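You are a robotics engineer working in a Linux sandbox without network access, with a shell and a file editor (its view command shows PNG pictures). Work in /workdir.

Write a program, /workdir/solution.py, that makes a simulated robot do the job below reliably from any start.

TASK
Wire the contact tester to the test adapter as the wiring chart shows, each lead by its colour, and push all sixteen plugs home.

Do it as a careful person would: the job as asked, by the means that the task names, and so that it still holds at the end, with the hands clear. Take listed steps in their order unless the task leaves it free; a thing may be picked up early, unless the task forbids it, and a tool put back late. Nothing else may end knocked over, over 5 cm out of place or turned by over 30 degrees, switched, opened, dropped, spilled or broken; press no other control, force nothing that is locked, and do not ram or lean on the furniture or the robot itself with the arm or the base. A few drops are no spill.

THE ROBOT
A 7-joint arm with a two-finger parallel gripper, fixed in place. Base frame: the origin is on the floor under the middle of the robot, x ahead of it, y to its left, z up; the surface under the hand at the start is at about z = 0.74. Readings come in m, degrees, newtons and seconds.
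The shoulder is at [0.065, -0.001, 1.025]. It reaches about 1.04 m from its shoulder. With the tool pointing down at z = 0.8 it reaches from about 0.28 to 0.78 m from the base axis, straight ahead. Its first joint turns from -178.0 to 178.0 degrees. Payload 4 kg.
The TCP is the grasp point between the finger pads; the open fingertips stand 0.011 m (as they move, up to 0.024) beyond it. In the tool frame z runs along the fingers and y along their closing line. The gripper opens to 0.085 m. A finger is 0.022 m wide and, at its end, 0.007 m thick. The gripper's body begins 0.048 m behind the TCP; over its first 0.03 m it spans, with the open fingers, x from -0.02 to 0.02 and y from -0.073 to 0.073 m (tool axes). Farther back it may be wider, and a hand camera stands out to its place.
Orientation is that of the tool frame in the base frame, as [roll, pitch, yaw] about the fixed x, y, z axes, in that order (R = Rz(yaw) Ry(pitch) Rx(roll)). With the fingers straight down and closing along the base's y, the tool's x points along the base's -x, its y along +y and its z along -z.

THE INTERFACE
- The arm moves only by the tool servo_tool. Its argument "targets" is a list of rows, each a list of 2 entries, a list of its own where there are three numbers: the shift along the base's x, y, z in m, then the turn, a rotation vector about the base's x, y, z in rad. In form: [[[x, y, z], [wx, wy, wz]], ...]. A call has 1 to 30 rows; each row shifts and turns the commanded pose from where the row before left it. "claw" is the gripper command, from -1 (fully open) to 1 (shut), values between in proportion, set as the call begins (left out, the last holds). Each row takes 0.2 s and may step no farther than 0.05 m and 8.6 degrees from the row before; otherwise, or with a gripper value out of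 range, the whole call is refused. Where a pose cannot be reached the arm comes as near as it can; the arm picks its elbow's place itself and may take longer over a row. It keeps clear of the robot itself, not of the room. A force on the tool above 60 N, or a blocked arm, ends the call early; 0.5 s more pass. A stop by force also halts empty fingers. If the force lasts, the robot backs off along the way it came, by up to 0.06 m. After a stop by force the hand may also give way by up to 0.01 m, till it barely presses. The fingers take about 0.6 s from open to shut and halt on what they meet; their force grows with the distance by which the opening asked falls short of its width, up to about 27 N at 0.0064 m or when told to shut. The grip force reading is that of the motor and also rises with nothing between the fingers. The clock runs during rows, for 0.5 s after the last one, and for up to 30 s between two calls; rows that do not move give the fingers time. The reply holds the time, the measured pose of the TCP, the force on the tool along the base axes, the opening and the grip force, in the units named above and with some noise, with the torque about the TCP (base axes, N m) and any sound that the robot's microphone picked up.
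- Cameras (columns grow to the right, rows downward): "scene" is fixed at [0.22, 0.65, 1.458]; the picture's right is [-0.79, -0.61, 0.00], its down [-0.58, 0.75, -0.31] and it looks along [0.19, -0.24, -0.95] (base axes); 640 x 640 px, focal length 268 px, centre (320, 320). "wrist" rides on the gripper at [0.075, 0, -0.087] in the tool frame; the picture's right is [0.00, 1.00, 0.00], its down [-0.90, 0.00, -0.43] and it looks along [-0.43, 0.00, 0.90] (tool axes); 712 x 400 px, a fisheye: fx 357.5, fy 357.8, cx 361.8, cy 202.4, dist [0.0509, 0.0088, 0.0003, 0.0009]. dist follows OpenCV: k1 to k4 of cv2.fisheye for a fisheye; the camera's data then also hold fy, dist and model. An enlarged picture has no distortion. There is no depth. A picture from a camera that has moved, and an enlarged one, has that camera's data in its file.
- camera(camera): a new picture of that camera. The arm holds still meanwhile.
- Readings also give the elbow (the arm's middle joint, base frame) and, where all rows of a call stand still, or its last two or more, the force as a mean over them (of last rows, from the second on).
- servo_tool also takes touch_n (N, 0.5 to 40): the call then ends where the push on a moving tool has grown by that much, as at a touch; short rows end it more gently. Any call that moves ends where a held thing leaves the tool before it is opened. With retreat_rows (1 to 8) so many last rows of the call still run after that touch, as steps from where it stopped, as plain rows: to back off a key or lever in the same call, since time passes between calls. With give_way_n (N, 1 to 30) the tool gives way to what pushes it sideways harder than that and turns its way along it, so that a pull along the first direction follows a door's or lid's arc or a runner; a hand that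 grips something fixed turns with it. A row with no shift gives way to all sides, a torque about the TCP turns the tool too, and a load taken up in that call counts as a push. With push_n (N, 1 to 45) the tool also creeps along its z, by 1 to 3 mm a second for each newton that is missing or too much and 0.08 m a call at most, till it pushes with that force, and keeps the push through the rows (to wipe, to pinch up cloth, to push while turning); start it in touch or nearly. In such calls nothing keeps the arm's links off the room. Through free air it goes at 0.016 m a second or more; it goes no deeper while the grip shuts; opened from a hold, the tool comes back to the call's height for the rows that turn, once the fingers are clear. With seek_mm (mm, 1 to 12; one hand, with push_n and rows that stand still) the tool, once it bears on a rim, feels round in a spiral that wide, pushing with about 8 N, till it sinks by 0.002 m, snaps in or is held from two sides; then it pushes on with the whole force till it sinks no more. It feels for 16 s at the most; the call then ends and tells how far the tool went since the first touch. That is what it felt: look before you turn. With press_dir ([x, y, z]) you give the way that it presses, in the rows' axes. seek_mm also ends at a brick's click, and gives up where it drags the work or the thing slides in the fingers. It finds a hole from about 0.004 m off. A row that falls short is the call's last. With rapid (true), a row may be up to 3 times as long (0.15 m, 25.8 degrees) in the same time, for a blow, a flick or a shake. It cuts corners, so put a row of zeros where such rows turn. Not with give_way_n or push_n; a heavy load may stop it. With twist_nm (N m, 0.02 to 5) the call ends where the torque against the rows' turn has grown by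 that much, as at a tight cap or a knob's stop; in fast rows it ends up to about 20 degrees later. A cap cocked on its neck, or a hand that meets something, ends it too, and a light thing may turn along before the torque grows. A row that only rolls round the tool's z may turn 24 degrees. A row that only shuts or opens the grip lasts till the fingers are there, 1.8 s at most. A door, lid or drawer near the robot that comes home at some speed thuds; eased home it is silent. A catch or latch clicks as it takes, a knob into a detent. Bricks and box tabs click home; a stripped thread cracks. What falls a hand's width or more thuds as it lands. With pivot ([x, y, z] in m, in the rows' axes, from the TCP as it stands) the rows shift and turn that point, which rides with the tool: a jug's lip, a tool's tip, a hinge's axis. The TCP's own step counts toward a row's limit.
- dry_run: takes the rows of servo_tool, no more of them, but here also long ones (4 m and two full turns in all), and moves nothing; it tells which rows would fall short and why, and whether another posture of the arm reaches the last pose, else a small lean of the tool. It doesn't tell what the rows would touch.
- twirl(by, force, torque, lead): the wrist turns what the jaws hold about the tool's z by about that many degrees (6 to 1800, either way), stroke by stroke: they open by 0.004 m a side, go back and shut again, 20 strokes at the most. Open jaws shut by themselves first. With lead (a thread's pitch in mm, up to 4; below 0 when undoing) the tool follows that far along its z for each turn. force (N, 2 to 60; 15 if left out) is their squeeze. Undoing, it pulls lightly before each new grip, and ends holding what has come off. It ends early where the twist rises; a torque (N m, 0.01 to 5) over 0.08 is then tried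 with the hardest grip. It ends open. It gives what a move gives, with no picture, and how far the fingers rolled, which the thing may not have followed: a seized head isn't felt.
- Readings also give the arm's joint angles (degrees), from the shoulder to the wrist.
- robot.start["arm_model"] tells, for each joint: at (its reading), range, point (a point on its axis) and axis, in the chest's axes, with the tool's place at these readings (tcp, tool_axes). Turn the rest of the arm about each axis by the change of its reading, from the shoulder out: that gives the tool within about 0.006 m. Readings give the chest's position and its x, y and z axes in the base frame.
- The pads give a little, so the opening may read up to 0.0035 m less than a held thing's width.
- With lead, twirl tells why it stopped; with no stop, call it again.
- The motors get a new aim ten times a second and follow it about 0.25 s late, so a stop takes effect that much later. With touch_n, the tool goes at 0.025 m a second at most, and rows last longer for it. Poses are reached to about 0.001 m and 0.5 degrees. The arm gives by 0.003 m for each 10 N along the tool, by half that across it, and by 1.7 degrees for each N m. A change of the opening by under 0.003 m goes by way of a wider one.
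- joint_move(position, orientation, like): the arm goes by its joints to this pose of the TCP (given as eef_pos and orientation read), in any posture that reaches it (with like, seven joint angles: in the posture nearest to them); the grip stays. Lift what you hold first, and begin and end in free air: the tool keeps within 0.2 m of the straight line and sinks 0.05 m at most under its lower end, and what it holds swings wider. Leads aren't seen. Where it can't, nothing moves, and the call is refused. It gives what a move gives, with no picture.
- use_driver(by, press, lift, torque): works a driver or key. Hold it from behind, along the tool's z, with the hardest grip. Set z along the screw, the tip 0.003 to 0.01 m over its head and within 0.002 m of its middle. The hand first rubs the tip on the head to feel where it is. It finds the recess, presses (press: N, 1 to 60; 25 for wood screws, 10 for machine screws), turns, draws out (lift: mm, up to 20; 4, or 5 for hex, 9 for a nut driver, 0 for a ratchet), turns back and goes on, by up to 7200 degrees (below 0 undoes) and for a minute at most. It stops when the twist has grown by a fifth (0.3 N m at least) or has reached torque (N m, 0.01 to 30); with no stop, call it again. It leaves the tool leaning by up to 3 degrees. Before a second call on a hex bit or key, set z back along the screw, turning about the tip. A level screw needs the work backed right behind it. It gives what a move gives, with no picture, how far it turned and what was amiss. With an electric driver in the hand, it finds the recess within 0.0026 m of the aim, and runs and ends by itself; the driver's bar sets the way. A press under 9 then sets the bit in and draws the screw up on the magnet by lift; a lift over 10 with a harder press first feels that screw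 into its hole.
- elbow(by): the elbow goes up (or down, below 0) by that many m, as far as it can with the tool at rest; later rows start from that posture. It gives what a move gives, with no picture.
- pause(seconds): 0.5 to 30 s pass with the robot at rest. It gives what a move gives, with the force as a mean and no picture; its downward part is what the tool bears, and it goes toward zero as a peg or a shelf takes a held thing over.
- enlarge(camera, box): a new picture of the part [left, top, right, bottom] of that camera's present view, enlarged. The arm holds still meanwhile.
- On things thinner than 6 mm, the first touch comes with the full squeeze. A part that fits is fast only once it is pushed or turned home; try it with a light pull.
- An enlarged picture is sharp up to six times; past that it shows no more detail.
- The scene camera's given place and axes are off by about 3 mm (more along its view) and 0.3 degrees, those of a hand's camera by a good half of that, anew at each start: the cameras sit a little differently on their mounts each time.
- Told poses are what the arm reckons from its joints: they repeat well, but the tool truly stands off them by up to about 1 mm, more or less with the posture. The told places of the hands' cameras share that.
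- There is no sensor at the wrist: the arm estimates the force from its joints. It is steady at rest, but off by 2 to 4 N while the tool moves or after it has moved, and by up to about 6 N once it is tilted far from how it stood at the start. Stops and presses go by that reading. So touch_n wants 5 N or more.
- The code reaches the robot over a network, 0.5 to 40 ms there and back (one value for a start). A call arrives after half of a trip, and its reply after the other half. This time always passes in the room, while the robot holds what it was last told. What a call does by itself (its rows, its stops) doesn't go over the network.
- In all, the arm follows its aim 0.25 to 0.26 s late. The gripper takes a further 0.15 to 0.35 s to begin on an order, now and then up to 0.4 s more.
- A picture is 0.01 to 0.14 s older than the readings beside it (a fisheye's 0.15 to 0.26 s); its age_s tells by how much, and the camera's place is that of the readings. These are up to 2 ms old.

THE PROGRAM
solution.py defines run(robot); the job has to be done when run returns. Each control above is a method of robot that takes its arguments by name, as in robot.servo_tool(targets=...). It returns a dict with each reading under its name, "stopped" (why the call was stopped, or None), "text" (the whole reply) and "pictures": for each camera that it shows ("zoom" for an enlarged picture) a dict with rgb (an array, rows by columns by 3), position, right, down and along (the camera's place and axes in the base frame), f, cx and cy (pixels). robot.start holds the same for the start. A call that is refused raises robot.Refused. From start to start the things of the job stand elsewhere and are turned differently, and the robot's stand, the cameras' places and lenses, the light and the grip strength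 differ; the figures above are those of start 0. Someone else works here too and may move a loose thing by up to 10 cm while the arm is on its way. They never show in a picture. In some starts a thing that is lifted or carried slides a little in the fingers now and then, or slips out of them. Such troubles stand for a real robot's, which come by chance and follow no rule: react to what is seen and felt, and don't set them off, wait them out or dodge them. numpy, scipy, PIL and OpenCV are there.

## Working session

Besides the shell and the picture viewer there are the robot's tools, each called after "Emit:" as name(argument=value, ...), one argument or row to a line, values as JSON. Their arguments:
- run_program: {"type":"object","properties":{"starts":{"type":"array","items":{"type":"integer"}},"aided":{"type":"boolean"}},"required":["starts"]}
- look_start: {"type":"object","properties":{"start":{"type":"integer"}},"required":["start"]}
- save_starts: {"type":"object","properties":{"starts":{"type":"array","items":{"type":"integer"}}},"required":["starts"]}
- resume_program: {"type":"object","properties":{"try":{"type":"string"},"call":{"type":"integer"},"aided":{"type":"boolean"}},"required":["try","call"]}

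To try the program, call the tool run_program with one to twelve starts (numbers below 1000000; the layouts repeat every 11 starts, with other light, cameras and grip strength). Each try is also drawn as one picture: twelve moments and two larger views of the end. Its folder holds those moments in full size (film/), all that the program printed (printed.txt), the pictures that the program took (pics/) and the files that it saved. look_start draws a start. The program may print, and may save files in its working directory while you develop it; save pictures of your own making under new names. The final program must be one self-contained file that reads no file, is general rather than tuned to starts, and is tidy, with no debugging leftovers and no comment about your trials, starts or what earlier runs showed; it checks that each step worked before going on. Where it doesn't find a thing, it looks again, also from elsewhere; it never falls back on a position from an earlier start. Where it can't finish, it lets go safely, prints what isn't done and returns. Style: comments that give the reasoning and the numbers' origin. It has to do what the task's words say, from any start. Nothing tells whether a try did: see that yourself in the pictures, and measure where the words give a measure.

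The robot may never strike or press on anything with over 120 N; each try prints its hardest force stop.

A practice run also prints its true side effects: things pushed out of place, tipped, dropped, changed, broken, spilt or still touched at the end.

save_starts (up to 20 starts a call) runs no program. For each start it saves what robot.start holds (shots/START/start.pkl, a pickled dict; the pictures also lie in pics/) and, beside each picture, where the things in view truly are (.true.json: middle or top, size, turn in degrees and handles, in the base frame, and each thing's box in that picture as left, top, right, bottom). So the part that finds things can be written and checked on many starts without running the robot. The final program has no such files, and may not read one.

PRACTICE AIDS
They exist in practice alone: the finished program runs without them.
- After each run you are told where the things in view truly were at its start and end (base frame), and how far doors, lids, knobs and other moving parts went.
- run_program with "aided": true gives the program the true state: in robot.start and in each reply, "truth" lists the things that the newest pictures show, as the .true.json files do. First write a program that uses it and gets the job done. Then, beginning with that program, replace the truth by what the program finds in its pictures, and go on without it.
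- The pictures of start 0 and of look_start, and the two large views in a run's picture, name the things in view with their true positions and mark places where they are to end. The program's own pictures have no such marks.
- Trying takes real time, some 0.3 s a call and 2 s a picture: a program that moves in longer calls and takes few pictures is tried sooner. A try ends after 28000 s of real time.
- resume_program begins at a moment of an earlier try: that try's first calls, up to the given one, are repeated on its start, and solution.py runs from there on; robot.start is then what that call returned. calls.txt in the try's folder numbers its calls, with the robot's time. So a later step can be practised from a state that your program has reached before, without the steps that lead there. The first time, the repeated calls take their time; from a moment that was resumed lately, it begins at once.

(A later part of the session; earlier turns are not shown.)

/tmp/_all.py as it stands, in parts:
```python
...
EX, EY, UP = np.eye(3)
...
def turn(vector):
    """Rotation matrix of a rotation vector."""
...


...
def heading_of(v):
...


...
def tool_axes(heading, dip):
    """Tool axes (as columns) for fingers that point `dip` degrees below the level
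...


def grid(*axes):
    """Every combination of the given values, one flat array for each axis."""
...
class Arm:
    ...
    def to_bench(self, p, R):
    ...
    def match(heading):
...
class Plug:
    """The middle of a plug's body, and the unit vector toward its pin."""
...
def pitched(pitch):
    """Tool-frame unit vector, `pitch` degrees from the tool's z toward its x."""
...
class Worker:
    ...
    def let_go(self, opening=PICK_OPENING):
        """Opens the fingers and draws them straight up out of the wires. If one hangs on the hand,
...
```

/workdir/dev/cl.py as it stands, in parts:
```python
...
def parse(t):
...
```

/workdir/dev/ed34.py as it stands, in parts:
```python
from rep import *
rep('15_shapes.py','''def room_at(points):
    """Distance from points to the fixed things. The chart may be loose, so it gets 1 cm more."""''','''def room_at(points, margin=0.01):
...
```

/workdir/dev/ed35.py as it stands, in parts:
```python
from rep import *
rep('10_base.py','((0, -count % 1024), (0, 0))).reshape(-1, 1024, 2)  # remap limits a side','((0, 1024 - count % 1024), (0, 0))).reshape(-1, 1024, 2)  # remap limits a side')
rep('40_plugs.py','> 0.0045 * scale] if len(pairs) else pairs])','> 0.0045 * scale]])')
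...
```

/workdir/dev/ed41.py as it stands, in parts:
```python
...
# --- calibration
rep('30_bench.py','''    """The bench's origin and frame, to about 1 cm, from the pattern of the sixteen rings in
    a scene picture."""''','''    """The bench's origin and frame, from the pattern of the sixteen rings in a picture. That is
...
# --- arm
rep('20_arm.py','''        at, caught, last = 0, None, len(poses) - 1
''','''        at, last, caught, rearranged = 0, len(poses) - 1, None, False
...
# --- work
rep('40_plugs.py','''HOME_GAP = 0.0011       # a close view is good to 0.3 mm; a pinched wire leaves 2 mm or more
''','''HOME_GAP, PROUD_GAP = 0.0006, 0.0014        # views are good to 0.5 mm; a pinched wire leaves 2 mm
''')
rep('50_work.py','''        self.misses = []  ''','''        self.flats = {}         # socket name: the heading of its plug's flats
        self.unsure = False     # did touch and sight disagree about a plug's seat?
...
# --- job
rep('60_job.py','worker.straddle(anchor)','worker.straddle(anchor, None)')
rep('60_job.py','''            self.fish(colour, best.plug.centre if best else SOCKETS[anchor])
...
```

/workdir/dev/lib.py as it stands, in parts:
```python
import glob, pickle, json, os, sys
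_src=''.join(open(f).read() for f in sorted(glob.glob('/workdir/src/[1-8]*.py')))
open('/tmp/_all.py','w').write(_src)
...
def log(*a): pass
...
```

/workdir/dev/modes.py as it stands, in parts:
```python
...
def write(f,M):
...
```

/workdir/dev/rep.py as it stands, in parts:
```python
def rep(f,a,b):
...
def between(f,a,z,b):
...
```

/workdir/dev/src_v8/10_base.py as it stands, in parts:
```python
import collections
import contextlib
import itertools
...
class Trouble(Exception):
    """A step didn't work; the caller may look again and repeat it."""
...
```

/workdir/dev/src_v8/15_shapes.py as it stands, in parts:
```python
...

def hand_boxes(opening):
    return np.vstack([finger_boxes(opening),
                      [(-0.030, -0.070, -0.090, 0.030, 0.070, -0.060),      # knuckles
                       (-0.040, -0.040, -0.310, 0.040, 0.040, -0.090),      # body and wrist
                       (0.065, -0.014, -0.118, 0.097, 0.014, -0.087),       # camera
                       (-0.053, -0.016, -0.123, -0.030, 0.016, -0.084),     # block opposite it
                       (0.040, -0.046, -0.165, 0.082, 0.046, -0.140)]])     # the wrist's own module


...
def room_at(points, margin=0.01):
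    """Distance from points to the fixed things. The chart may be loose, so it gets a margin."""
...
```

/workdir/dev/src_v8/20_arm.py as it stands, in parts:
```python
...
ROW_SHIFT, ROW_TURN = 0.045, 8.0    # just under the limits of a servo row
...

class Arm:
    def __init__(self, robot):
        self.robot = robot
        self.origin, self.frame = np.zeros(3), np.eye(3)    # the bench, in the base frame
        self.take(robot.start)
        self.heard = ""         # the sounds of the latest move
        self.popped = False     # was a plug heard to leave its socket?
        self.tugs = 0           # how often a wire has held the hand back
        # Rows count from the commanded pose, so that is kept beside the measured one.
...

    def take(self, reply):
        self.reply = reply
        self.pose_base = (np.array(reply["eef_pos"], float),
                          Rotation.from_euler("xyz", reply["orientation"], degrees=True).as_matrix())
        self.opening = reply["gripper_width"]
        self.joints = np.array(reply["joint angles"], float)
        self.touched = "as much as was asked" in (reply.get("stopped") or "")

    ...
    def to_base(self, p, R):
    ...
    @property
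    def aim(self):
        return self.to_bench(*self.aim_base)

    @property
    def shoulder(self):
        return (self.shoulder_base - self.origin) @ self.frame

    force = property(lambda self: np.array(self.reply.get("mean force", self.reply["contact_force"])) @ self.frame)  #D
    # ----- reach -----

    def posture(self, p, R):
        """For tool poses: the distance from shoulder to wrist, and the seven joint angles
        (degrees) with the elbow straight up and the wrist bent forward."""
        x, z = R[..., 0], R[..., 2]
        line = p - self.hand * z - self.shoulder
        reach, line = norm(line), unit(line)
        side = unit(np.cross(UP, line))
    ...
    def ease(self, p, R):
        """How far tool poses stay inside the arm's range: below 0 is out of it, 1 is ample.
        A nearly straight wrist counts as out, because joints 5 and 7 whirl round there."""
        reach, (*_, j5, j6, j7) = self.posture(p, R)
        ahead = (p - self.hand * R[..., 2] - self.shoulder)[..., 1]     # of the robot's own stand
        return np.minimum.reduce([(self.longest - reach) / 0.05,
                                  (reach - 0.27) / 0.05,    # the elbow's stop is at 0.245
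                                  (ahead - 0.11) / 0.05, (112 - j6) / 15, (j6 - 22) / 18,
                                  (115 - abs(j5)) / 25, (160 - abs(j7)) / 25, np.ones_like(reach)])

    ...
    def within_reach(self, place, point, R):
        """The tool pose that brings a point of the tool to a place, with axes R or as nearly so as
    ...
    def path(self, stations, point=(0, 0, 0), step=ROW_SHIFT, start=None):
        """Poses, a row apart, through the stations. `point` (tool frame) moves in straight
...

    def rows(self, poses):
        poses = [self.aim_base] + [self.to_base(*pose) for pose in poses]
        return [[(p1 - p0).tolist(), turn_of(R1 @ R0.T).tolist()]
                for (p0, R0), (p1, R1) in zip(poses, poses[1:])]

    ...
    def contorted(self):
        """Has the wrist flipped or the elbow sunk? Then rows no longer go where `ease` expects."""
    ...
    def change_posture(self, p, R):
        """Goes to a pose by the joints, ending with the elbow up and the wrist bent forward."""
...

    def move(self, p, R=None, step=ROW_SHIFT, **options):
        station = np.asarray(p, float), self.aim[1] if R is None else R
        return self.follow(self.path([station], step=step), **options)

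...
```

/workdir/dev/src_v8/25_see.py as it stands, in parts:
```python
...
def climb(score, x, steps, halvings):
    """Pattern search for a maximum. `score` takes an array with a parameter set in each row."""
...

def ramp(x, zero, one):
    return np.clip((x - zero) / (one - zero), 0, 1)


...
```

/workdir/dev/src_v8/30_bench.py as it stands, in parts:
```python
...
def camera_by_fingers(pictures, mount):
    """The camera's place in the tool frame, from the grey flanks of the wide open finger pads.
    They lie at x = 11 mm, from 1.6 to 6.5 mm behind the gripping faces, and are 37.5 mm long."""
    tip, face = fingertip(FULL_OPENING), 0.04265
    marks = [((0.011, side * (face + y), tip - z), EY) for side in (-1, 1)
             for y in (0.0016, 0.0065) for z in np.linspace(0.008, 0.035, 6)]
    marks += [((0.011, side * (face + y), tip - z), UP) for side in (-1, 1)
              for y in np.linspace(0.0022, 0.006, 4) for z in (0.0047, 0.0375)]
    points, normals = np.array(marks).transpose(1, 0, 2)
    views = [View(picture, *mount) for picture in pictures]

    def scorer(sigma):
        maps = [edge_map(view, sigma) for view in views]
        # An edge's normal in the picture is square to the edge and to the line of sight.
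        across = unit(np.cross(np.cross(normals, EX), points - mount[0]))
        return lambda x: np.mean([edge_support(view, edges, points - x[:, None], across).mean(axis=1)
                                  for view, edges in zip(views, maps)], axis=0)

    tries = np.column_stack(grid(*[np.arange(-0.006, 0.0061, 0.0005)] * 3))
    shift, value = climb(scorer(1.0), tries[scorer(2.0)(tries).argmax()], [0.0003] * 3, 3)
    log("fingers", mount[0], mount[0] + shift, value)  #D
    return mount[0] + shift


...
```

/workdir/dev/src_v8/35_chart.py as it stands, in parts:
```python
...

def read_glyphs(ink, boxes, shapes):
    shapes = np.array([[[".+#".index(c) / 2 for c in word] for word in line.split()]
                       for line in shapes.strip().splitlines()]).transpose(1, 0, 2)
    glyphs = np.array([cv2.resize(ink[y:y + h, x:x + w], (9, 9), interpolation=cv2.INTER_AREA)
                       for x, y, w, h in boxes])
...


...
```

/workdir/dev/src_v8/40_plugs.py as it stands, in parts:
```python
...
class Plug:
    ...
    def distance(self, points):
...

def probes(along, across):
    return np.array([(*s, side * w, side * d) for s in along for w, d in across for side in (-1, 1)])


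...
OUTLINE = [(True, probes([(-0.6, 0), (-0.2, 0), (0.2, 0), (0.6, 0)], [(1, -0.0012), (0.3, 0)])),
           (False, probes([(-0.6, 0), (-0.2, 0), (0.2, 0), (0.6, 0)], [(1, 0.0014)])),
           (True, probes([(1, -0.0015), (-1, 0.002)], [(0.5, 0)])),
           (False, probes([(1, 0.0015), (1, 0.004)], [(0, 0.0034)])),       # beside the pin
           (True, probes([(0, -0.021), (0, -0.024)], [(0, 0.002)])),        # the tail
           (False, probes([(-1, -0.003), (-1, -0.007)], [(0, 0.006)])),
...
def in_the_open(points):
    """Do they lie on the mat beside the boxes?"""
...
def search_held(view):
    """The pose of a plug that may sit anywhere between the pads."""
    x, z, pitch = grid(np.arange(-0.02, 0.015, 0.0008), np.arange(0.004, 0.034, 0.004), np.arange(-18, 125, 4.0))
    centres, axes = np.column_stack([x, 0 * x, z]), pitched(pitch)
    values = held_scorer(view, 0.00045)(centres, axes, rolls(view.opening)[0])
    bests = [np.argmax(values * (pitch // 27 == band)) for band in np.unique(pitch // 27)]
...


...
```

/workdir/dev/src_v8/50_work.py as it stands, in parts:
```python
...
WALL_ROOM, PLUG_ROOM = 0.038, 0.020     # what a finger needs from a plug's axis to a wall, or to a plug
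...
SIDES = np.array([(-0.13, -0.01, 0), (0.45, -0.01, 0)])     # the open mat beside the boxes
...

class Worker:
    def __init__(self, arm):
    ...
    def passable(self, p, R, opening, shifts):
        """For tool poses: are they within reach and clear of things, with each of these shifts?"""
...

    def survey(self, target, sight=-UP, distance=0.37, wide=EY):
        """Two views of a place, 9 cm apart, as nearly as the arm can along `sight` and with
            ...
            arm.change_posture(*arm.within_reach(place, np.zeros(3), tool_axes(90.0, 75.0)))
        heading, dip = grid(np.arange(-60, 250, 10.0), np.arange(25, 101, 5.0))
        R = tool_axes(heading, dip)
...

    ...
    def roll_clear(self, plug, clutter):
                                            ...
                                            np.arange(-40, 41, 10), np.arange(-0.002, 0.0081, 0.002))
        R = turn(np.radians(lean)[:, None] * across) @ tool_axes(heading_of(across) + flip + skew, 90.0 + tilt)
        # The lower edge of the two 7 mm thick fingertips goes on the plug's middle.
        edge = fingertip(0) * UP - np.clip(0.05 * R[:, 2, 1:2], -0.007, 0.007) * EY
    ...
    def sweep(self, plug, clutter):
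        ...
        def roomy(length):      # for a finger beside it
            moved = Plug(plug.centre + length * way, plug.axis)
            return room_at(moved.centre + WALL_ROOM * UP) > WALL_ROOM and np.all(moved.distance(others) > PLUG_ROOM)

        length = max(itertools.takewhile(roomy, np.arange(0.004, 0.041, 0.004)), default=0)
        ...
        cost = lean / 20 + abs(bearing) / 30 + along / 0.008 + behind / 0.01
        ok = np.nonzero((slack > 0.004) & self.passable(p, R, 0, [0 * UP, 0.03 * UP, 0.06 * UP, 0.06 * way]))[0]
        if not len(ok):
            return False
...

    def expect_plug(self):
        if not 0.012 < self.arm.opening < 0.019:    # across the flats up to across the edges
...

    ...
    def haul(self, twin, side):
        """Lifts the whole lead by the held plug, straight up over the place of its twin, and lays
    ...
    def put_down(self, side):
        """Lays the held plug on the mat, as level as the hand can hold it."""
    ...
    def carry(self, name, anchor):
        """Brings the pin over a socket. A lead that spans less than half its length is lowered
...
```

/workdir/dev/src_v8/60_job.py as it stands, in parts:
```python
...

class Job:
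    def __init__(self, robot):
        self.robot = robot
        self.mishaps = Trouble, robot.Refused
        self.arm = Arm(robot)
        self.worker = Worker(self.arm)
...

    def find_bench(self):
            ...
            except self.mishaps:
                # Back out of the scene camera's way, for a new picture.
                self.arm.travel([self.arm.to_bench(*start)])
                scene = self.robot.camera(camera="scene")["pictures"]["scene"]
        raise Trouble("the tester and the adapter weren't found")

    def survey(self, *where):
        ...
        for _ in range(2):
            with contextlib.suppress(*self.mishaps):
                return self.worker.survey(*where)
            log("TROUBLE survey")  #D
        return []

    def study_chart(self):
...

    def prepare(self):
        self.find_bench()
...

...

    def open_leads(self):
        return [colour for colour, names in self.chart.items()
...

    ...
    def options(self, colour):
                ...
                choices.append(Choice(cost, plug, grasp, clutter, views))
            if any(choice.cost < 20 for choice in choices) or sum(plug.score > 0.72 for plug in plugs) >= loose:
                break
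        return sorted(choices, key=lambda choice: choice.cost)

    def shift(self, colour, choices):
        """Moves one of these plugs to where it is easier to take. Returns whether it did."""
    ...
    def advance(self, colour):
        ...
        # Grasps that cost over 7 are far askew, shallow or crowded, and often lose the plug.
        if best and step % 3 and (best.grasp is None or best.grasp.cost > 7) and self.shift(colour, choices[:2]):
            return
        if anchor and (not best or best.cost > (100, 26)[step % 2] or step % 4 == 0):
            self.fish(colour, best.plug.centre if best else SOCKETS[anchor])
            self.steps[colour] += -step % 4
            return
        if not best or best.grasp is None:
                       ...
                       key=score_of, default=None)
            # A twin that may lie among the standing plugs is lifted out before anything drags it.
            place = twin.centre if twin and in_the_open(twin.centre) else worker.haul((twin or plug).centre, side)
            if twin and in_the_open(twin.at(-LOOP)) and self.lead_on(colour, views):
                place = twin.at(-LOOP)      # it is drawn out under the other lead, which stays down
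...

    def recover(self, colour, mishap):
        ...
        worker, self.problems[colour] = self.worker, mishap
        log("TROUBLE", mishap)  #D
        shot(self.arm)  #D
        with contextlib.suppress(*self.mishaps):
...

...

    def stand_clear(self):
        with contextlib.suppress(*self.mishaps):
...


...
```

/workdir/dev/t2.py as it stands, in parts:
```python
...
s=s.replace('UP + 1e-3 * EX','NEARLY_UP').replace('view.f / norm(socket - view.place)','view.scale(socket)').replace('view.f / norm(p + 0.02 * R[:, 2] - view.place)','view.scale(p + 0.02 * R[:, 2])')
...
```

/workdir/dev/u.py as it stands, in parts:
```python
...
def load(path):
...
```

```bash
cd /workdir/dev; cat > ed42.py <<'E'
from rep import *
rep('20_arm.py','''        A nearly straight wrist counts as out, because joints 5 and 7 whirl round there."""
        reach, (*_, j5, j6, j7) = self.posture(p, R)''','''        A nearly straight wrist counts as out, because joints 5 and 7 whirl round there, and so does
        an upright upper arm, because of joints 1 and 3."""
        reach, (_, j2, _, _, j5, j6, j7) = self.posture(p, R)''')
rep('20_arm.py','''(ahead - 0.11) / 0.05, (112 - j6) / 15,''','''(ahead - 0.11) / 0.05, j2 / 10, (112 - j6) / 15,''')
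between('50_work.py','''    def survey(self, target, sight=-UP''','''        heading, dip = grid(np.arange(-60, 250''','''    def untwist(self):
        """Gets a contorted arm back into its usual posture. A joint move swings wide, so it starts
        high and far from the chart."""
        arm = self.arm
        if arm.contorted():
            log("CONTORTED", arm.joints)  #D
            place = np.clip(arm.aim[0], (-0.1, -0.15, 0.32), (0.4, -0.05, 0.4))
            arm.move(place, step=0.02)
            arm.change_posture(*arm.within_reach(place, np.zeros(3), tool_axes(90.0, 75.0)))

    def survey(self, target, sight=-UP, distance=0.37, wide=EY):
        """Two views of a place, 9 cm apart, as nearly as the arm can along `sight` and with
        the picture's width along `wide`."""
        arm = self.arm
        self.untwist()
''')
rep('60_job.py','''        with contextlib.suppress(*self.mishaps):
            if worker.held is not None:
                worker.expect_plug()
                worker.put_down(self.sides[colour])
''','''        for again in (False, True) if worker.held else ():
            with contextlib.suppress(*self.mishaps):
                worker.expect_plug()
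                if again:
                    worker.untwist()
                worker.put_down(self.sides[colour])
                break
''')
E
python3 ed42.py; cat > t35.py <<'E'
from lib import *
import lib,re
class Rb:
    Refused=RuntimeError
    def __init__(s): s.start=pickle.load(open('/workdir/shots/0/start.pkl','rb'))
lib.shot=lambda *a:None
new=Arm.ease
def old(self,p,R):
    reach, (*_, j5, j6, j7) = self.posture(p, R)
    ahead = (p - self.hand * R[..., 2] - self.shoulder)[..., 1]
    return np.minimum.reduce([(self.longest - reach) / 0.05,(reach - 0.27) / 0.05,(ahead - 0.11) / 0.05, (112 - j6) / 15, (j6 - 22) / 18,(115 - abs(j5)) / 25, (160 - abs(j7)) / 25, np.ones_like(reach)])
def mk(f):
    c=[l for l in open(f) if ' calib ' in l][-1]
    b=re.findall(r'\[([^\]]*)\]',c)
    a=Arm(Rb()); a.origin=np.array(b[1].split(),float); a.frame=turn(np.radians(float(c.split(']')[2].split()[0]))*UP)
    a.trace=[]
    def travel(st,point=(0,0,0),step=ROW_SHIFT,**k):
        P=a.path(st,point,step); a.trace+=P; a.aim_base=a.pose_base=a.to_base(*P[-1])
    a.travel=travel; a.look=lambda *x:None; a.opening=0.013
    w=Worker(a); w.held=Plug(np.array([-.006,0,.023]),pitched(12.0)); return a,w
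def stat(a):
    ps,Rs=map(np.array,zip(*a.trace)); r,J=a.posture(ps,Rs)
    return 'j2 %3.0f j5 %3.0f j6 %3.0f..%3.0f n%d dip %3.0f'%(J[1].min(),abs(J[4]).max(),J[5].min(),J[5].max(),len(ps),np.degrees(np.arcsin(-Rs[:,2,2])).min())
if __name__=='__main__':
  for f in sorted(glob.glob('../runs/036*/log.txt'))[:11]:
    print(f.split('/')[2],mk(f)[0].shoulder.round(2))
    for side,twin in [(0,(-.085,-.14,0)),(1,(.41,-.14,0)),(1,(.45,.11,0))]:
        o=[]
        for e in (old,new):
            Arm.ease=e; a,w=mk(f); a.aim_base=a.pose_base=a.to_base(np.array([(-.08,.41)[side],-.09,.11]),tool_axes((0.,180.)[side],84.0))
            w.haul(np.array(twin),SIDES[side]); o.append(stat(a))
        if o[0]!=o[1]: print('  haul',twin,' | '.join(o))
    for name,anchor,side in [('8','E',1),('3','A',1),('F','2',0),('H','4',0),('B','5',0),('6','G',1),('1','C',1),('D','7',0)]:
        o=[]
        for e in (old,new):
            Arm.ease=e; a,w=mk(f); a.aim_base=a.pose_base=a.to_base(np.array([(-.08,.41)[side],.02,.11]),tool_axes((0.,180.)[side],84.0))
            w.plugged[anchor]='x'; w.carry(name,anchor); o.append(stat(a))
        if o[0]!=o[1] or int(o[0].split()[1])<4: print('  carry',name,' | '.join(o))
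E
python3 t35.py
```

```text
036_start133 [ 0.07 -0.54  0.28]
  haul (-0.085, -0.14, 0) j2   4 j5  33 j6  34.. 85 n55 dip  60 | j2   6 j5   7 j6  39.. 94 n58 dip  70
036_start134 [ 0.12 -0.49  0.28]
  haul (-0.085, -0.14, 0) j2   2 j5   7 j6  39.. 90 n60 dip  70 | j2   4 j5  15 j6  41.. 95 n56 dip  70
  carry 8 j2   3 j5  15 j6  53.. 94 n46 dip  78 | j2   6 j5  15 j6  53.. 94 n46 dip  78
036_start135 [ 0.17 -0.44  0.28]
  haul (-0.085, -0.14, 0) j2   1 j5   6 j6  37.. 88 n60 dip  70 | j2   4 j5  18 j6  43.. 95 n56 dip  70
  haul (0.41, -0.14, 0) j2  -1 j5   6 j6  37.. 87 n60 dip  70 | j2   5 j5  22 j6  47.. 99 n55 dip  70
  haul (0.45, 0.11, 0) j2   4 j5  36 j6  34.. 80 n54 dip  60 | j2   8 j5  39 j6  44.. 89 n53 dip  60
  carry 8 j2  -3 j5  14 j6  54.. 90 n46 dip  78 | j2   3 j5  14 j6  54.. 96 n46 dip  75
036_start136 [ 0.12 -0.54  0.28]
  haul (-0.085, -0.14, 0) j2   3 j5  32 j6  34.. 78 n62 dip  60 | j2   4 j5  27 j6  29.. 81 n57 dip  60
036_start137 [ 0.07 -0.59  0.29]
036_start138 [ 0.02 -0.59  0.28]
036_start139 [ 0.07 -0.44  0.28]
  haul (-0.085, -0.14, 0) j2   0 j5   7 j6  46..101 n58 dip  80 | j2   4 j5   8 j6  46..105 n54 dip  80
  carry 8 j2  -1 j5  14 j6  53.. 93 n45 dip  78 | j2   3 j5  14 j6  53.. 95 n45 dip  75
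036_start140 [ 0.02 -0.54  0.28]
  haul (-0.085, -0.14, 0) j2   4 j5   7 j6  40.. 91 n58 dip  70 | j2   4 j5   8 j6  39.. 93 n56 dip  70
036_start141 [ 0.12 -0.44  0.28]
  haul (-0.085, -0.14, 0) j2  -3 j5   7 j6  37.. 86 n60 dip  70 | j2   5 j5  23 j6  49..104 n53 dip  70
  haul (0.41, -0.14, 0) j2   4 j5   7 j6  38.. 90 n60 dip  70 | j2   5 j5  14 j6  40.. 93 n58 dip  70
  carry 8 j2  -2 j5  14 j6  54.. 91 n45 dip  78 | j2   3 j5  14 j6  54.. 96 n45 dip  75
036_start142 [ 0.17 -0.59  0.28]
036_start143 [ 0.17 -0.49  0.28]
  haul (-0.085, -0.14, 0) j2   4 j5  33 j6  33.. 83 n57 dip  60 | j2   6 j5   6 j6  39.. 94 n60 dip  70
```

```bash
cd /workdir/dev; cat > ed43.py <<'E'
from rep import *
between('60_job.py','''        for again in (False, True) if worker.held''','''        with contextlib.suppress(*self.mishaps):
            worker.let_go()''','''        for again in (False, True):
            with contextlib.suppress(*self.mishaps):
                if worker.held is not None:
                    worker.expect_plug()
                    if again:
                        worker.untwist()
                    worker.put_down(self.sides[colour])
                break
''')
rep('60_job.py','''                # Back out of the scene camera's way, for a new picture.
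                self.arm.travel([self.arm.to_bench(*start)])
''','''                with contextlib.suppress(*self.mishaps):    # back out of the scene camera's way
                    self.arm.travel([self.arm.to_bench(*start)])
''')
rep('10_base.py','''import collections
''','''"""Wires a contact tester to its test adapter with eight leads, as the chart behind them shows.

1. The pattern of the sixteen sockets gives the bench's pose, first in the scene picture, then in
   wrist pictures, which also calibrate the wrist camera.
2. The chart is read from wrist pictures.
3. Each plug is found by its colour and outline in two views, picked up, swivelled in the fingers
   till it points along them, measured there, felt into its socket and pushed home. Snap, depth
   and a close picture have to bear that out.
4. All plugs are inspected from several sides; doubtful ones are pressed again or set anew.

A step that fails raises Trouble. The hand is then emptied, and that lead is looked for again.
"""
import collections
''')
E
python3 ed43.py; cat > final.py <<'E'
import glob,re
s=''.join(open(f).read() for f in sorted(glob.glob('/workdir/src/[1-8]*.py')))
s=''.join(l for l in s.splitlines(True) if not l.rstrip().endswith('#D'))
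s=re.sub(r'\n{4,}','\n\n\n',s).rstrip()+'\n'
open('/workdir/dev/final_solution.py','w').write(s)
E
python3 final.py; python3 -m pyflakes final_solution.py; python3 -m pycodestyle --max-line-length=110 final_solution.py 2>&1 | head -30; awk 'length>108{print FILENAME":"FNR": "length}' final_solution.py | wc -l; awk 'length>100' final_solution.py | wc -l; wc final_solution.py; grep -n "log(\|shot(\|dump(\|#D\|truth" final_solution.py | grep -v np.log
```

```text
python3.13: No module named pycodestyle
11
97
  2209  15341 118736 final_solution.py
python3.13: No module named pyflakes
```

```bash
cd /workdir/dev; cat > lint.py <<'E'
import ast,sys,builtins,collections,re
src=open('/workdir/dev/final_solution.py').read(); T=ast.parse(src)
loads=collections.Counter(n.id for n in ast.walk(T) if isinstance(n,ast.Name) and isinstance(n.ctx,ast.Load))
attrs=collections.Counter(n.attr for n in ast.walk(T) if isinstance(n,ast.Attribute) and isinstance(n.ctx,ast.Load))
top=set()
for n in T.body:
    names=[n.name] if isinstance(n,(ast.FunctionDef,ast.ClassDef)) else [(a.asname or a.name) for a in n.names] if isinstance(n,(ast.Import,ast.ImportFrom)) else [x.id for t in getattr(n,'targets',[]) for x in ast.walk(t) if isinstance(x,ast.Name)]
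    for x in names:
        top.add(x)
        if not loads[x] and x!='run': print('unused',x)
    if isinstance(n,ast.ClassDef):
        for m in n.body:
            if isinstance(m,ast.FunctionDef) and not m.name.startswith('__') and not attrs[m.name]: print('unused method',m.name)
for n in ast.walk(T):
    if isinstance(n,ast.Attribute) and isinstance(n.ctx,ast.Store) and not attrs[n.attr]: print('attr never read',n.attr,n.lineno)
def funcs():
    for n in T.body:
        if isinstance(n,ast.FunctionDef): yield n
        if isinstance(n,ast.ClassDef): yield from (m for m in n.body if isinstance(m,ast.FunctionDef))
own={m.name for m in funcs()}|{n.attr for n in ast.walk(T) if isinstance(n,ast.Attribute) and isinstance(n.ctx,ast.Store)}
for f in funcs():
    st={n.id for n in ast.walk(f) if isinstance(n,ast.Name) and isinstance(n.ctx,ast.Store)}|{a.arg for a in ast.walk(f) if isinstance(a,ast.arg)}|{n.name for n in ast.walk(f) if isinstance(n,(ast.FunctionDef,ast.ExceptHandler)) and n is not f and n.name}
    ld={n.id for n in ast.walk(f) if isinstance(n,ast.Name) and isinstance(n.ctx,ast.Load)}
    for x in st-ld-{'_','self'}: print('unused local',f.name,x)
    for x in ld-st-top-set(dir(builtins)): print('UNDEFINED',f.name,x)
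    for x in st&top: print('shadows',f.name,x)
for n in ast.walk(T):
    if isinstance(n,ast.Attribute) and isinstance(n.value,ast.Name) and n.value.id in('self','arm','worker','job') and n.attr not in own: print('UNKNOWN attr',n.attr,n.lineno)
L=src.splitlines()
for i,l in enumerate(L):
    if len(l)>110: print('long',i+1,len(l),l.strip()[:60])
    if l!=l.rstrip(): print('trailing',i+1)
    if re.match(r'    (def |# -----|@)',l) and L[i-1].strip() and not L[i-1].strip().startswith(('@','class')): print('blank before',i+1,l)
    if re.match(r'(def |class )',l) and (L[i-1].strip() or L[i-2].strip()) and not L[i-1].startswith('#'): print('2 blanks',i+1,l)
E
python3 lint.py; grep -n "    def \|^def " final_solution.py | wc -l; python3 - <<'E'
import ast
T=ast.parse(open('/workdir/dev/final_solution.py').read())
print([n.name for n in ast.walk(T) if isinstance(n,(ast.FunctionDef,ast.ClassDef)) and not ast.get_docstring(n)])
E
```

```text
unused local camera_by_fingers value
blank before 873     def fit(axis):
long 1160 113 x, z, pitch = grid(np.arange(-0.02, 0.015, 0.0008), np.arang
long 1493 111 R = turn(np.radians(lean)[:, None] * across) @ tool_axes(hea
long 1526 116 return room_at(moved.centre + WALL_ROOM * UP) > WALL_ROOM an
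long 1541 112 ok = np.nonzero((slack > 0.004) & self.passable(p, R, 0, [0 
long 2049 112 if any(choice.cost < 20 for choice in choices) or sum(plug.s
long 2081 113 if best and step % 3 and (best.grasp is None or best.grasp.c
long 2096 114 place = twin.centre if twin and in_the_open(twin.centre) els
182
['unit', 'norm', 'dot', 'heading_of', 'wrap', 'blur', 'hand_boxes', 'Arm', 'ramp', 'read_glyphs', 'score_of', 'probes', 'pitch_of', 'side_of', 'Worker', 'Job', 'run', '__init__', 'pixel', 'ray', 'at_height', 'inside', '__init__', 'take', 'to_bench', 'to_base', 'pose', 'aim', 'shoulder', 'rows', 'move', 'grip', 'look', 'spots', 'match', 'scorer', 'errors', '__init__', 'at', 'distance', 'score', 'fit', '__init__', 'score', 'fit', 'laid', 'pose', 'merit', 'ring', '__init__', 'go', 'expect_plug', 'straighten', 'pin_tip', 'heading', '__init__', 'find_bench', 'prepare', 'open_leads', 'is_loose_plug', 'undone', 'stand_clear', 'merit', 'pose', 'merit', 'room_beside', 'roomy', 'cost', 'cause', 'rank']
```

```bash
cd /workdir/dev; cat > ed44.py <<'E'
from rep import *
def doc(f,head,text):
    ind=' '*(len(head)-len(head.lstrip())+4)
    rep(f,head+'\n',head+'\n'+ind+'"""'+text.replace('\n','\n'+ind)+'"""\n'+('\n' if head.startswith('class') else ''))
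doc('15_shapes.py','def hand_boxes(opening):','The whole hand in the tool frame, as the scene camera shows it.')
doc('20_arm.py','class Arm:',"The robot's controls and readings. A pose is a pair (p, R): the TCP, and the tool's axes.")
rep('20_arm.py','''    force = property(lambda self: np.array(self.reply.get("mean force", self.reply["contact_force"])) @ self.frame)  #D
''','''    force = property(lambda self: np.array(self.reply.get("mean force", self.reply["contact_force"])) @ self.frame)  #D
''')
doc('20_arm.py','    def take(self, reply):','Keeps the readings of a reply.')
doc('20_arm.py','    def rows(self, poses):','The servo rows that lead from the commanded pose through these.')
doc('20_arm.py','    def move(self, p, R=None, step=ROW_SHIFT, **options):','A short way that may end in a touch. Returns why it stopped early, or None.')
doc('25_see.py','def ramp(x, zero, one):','A soft threshold: 0 where x is at `zero` or beyond, 1 where it is at `one` or beyond.')
rep('30_bench.py','''    shift, value = climb(scorer(1.0)''','''    shift, _ = climb(scorer(1.0)''')
rep('30_bench.py','mount[0] + shift, value)','mount[0] + shift, _)')
doc('35_chart.py','def read_glyphs(ink, boxes, shapes):','Which of the shapes each box holds.')
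doc('40_plugs.py','def probes(along, across):','Places on both sides of a plug, as rows of the OUTLINE.')
rep('40_plugs.py','''    x, z, pitch = grid(np.arange(-0.02, 0.015, 0.0008), np.arange(0.004, 0.034, 0.004), np.arange(-18, 125, 4.0))
''','''    x, z, pitch = grid(np.arange(-0.02, 0.015, 0.0008), np.arange(0.004, 0.034, 0.004),
                       np.arange(-18, 125, 4.0))
''')
doc('50_work.py','class Worker:','''What the hand does with a plug. It chooses its poses from a grid, by a cost in which each
divisor is the deviation that counts as one drawback, and 100 rules a pose out.''')
rep('50_work.py','''        R = turn(np.radians(lean)[:, None] * across) @ tool_axes(heading_of(across) + flip + skew, 90.0 + tilt)
''','''        R = tool_axes(heading_of(across) + flip + skew, 90.0 + tilt)
        R = turn(np.radians(lean)[:, None] * across) @ R
''')
rep('50_work.py','''            return room_at(moved.centre + WALL_ROOM * UP) > WALL_ROOM and np.all(moved.distance(others) > PLUG_ROOM)
''','''            return (room_at(moved.centre + WALL_ROOM * UP) > WALL_ROOM
                    and np.all(moved.distance(others) > PLUG_ROOM))
''')
rep('50_work.py','''        ok = np.nonzero((slack > 0.004) & self.passable(p, R, 0, [0 * UP, 0.03 * UP, 0.06 * UP, 0.06 * way]))[0]
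''','''        free = self.passable(p, R, 0, [0 * UP, 0.03 * UP, 0.06 * UP, 0.06 * way])
        ok = np.nonzero(free & (slack > 0.004))[0]
''')
doc('50_work.py','    def expect_plug(self):','Makes sure, by the opening, that the fingers hold a plug.')
doc('60_job.py','class Job:','Decides what is to be done next, and keeps track of what is done.')
doc('60_job.py','    def prepare(self):','Finds the bench, reads the chart and notes on which side each lead lies.')
doc('60_job.py','    def open_leads(self):',"The colours of the leads that are neither finished nor given up.")
rep('60_job.py','''            if any(choice.cost < 20 for choice in choices) or sum(plug.score > 0.72 for plug in plugs) >= loose:
''','''            all_seen = sum(plug.score > 0.72 for plug in plugs) >= loose
            if all_seen or any(choice.cost < 20 for choice in choices):
''')
rep('60_job.py','''        if best and step % 3 and (best.grasp is None or best.grasp.cost > 7) and self.shift(colour, choices[:2]):
''','''        awkward = best and (best.grasp is None or best.grasp.cost > 7)
        if awkward and step % 3 and self.shift(colour, choices[:2]):
''')
rep('60_job.py','''            # A twin that may lie among the standing plugs is lifted out before anything drags it.
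            place = twin.centre if twin and in_the_open(twin.centre) else worker.haul((twin or plug).centre, side)
''','''            if twin and in_the_open(twin.centre):
                place = twin.centre
            else:       # it may lie among the standing plugs, so it is lifted out before anything drags it
                place = worker.haul((twin or plug).centre, side)
''')
rep('60_job.py','''            self.steps[colour] += -step % 4
''','''            self.steps[colour] += -step % 4     # the next three steps go to the plug itself
''')
doc('60_job.py','    def stand_clear(self):','Takes the open hand well above the wires.')
rep('60_job.py','''        self.mishaps = Trouble, robot.Refused
''','''        self.mishaps = Trouble, robot.Refused, ValueError   # the last: a fit with nothing to go on
''')
rep('60_job.py','''        log("TROUBLE", mishap)  #D
''','''        log("TROUBLE", mishap, "".join(__import__("traceback").format_exception(mishap)) if isinstance(mishap, ValueError) else "")  #D
''')
E
python3 ed44.py; python3 final.py; python3 lint.py; cd ..; dev/mk.sh dev/e0.py; grep -n "#" dev/final_solution.py | grep -v "^\S* *# ---" | sed 's/^\([0-9]*\):.*# /\1 /' | grep -iE "start|trial|\brun|earlier|before|seen|tried|often" | cut -c1-160
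```

```text
blank before 882     def fit(axis):
25 pictures. Bench frame: the origin is on the mat under socket 1, x runs along
260 how often a wire has held the hand back
706 the arm may start in any posture
1012 From a crossing, each of them runs on straight to both sides.
1247 a plugged wire that hangs on the hand is taut before the TCP is so high
1975 colour: the side on which the lead was last seen
2102 Grasps that cost over 7 are far askew, shallow or crowded, and often lose the plug.
2120 it may lie among the standing plugs, so it is lifted out before anything drags it
```

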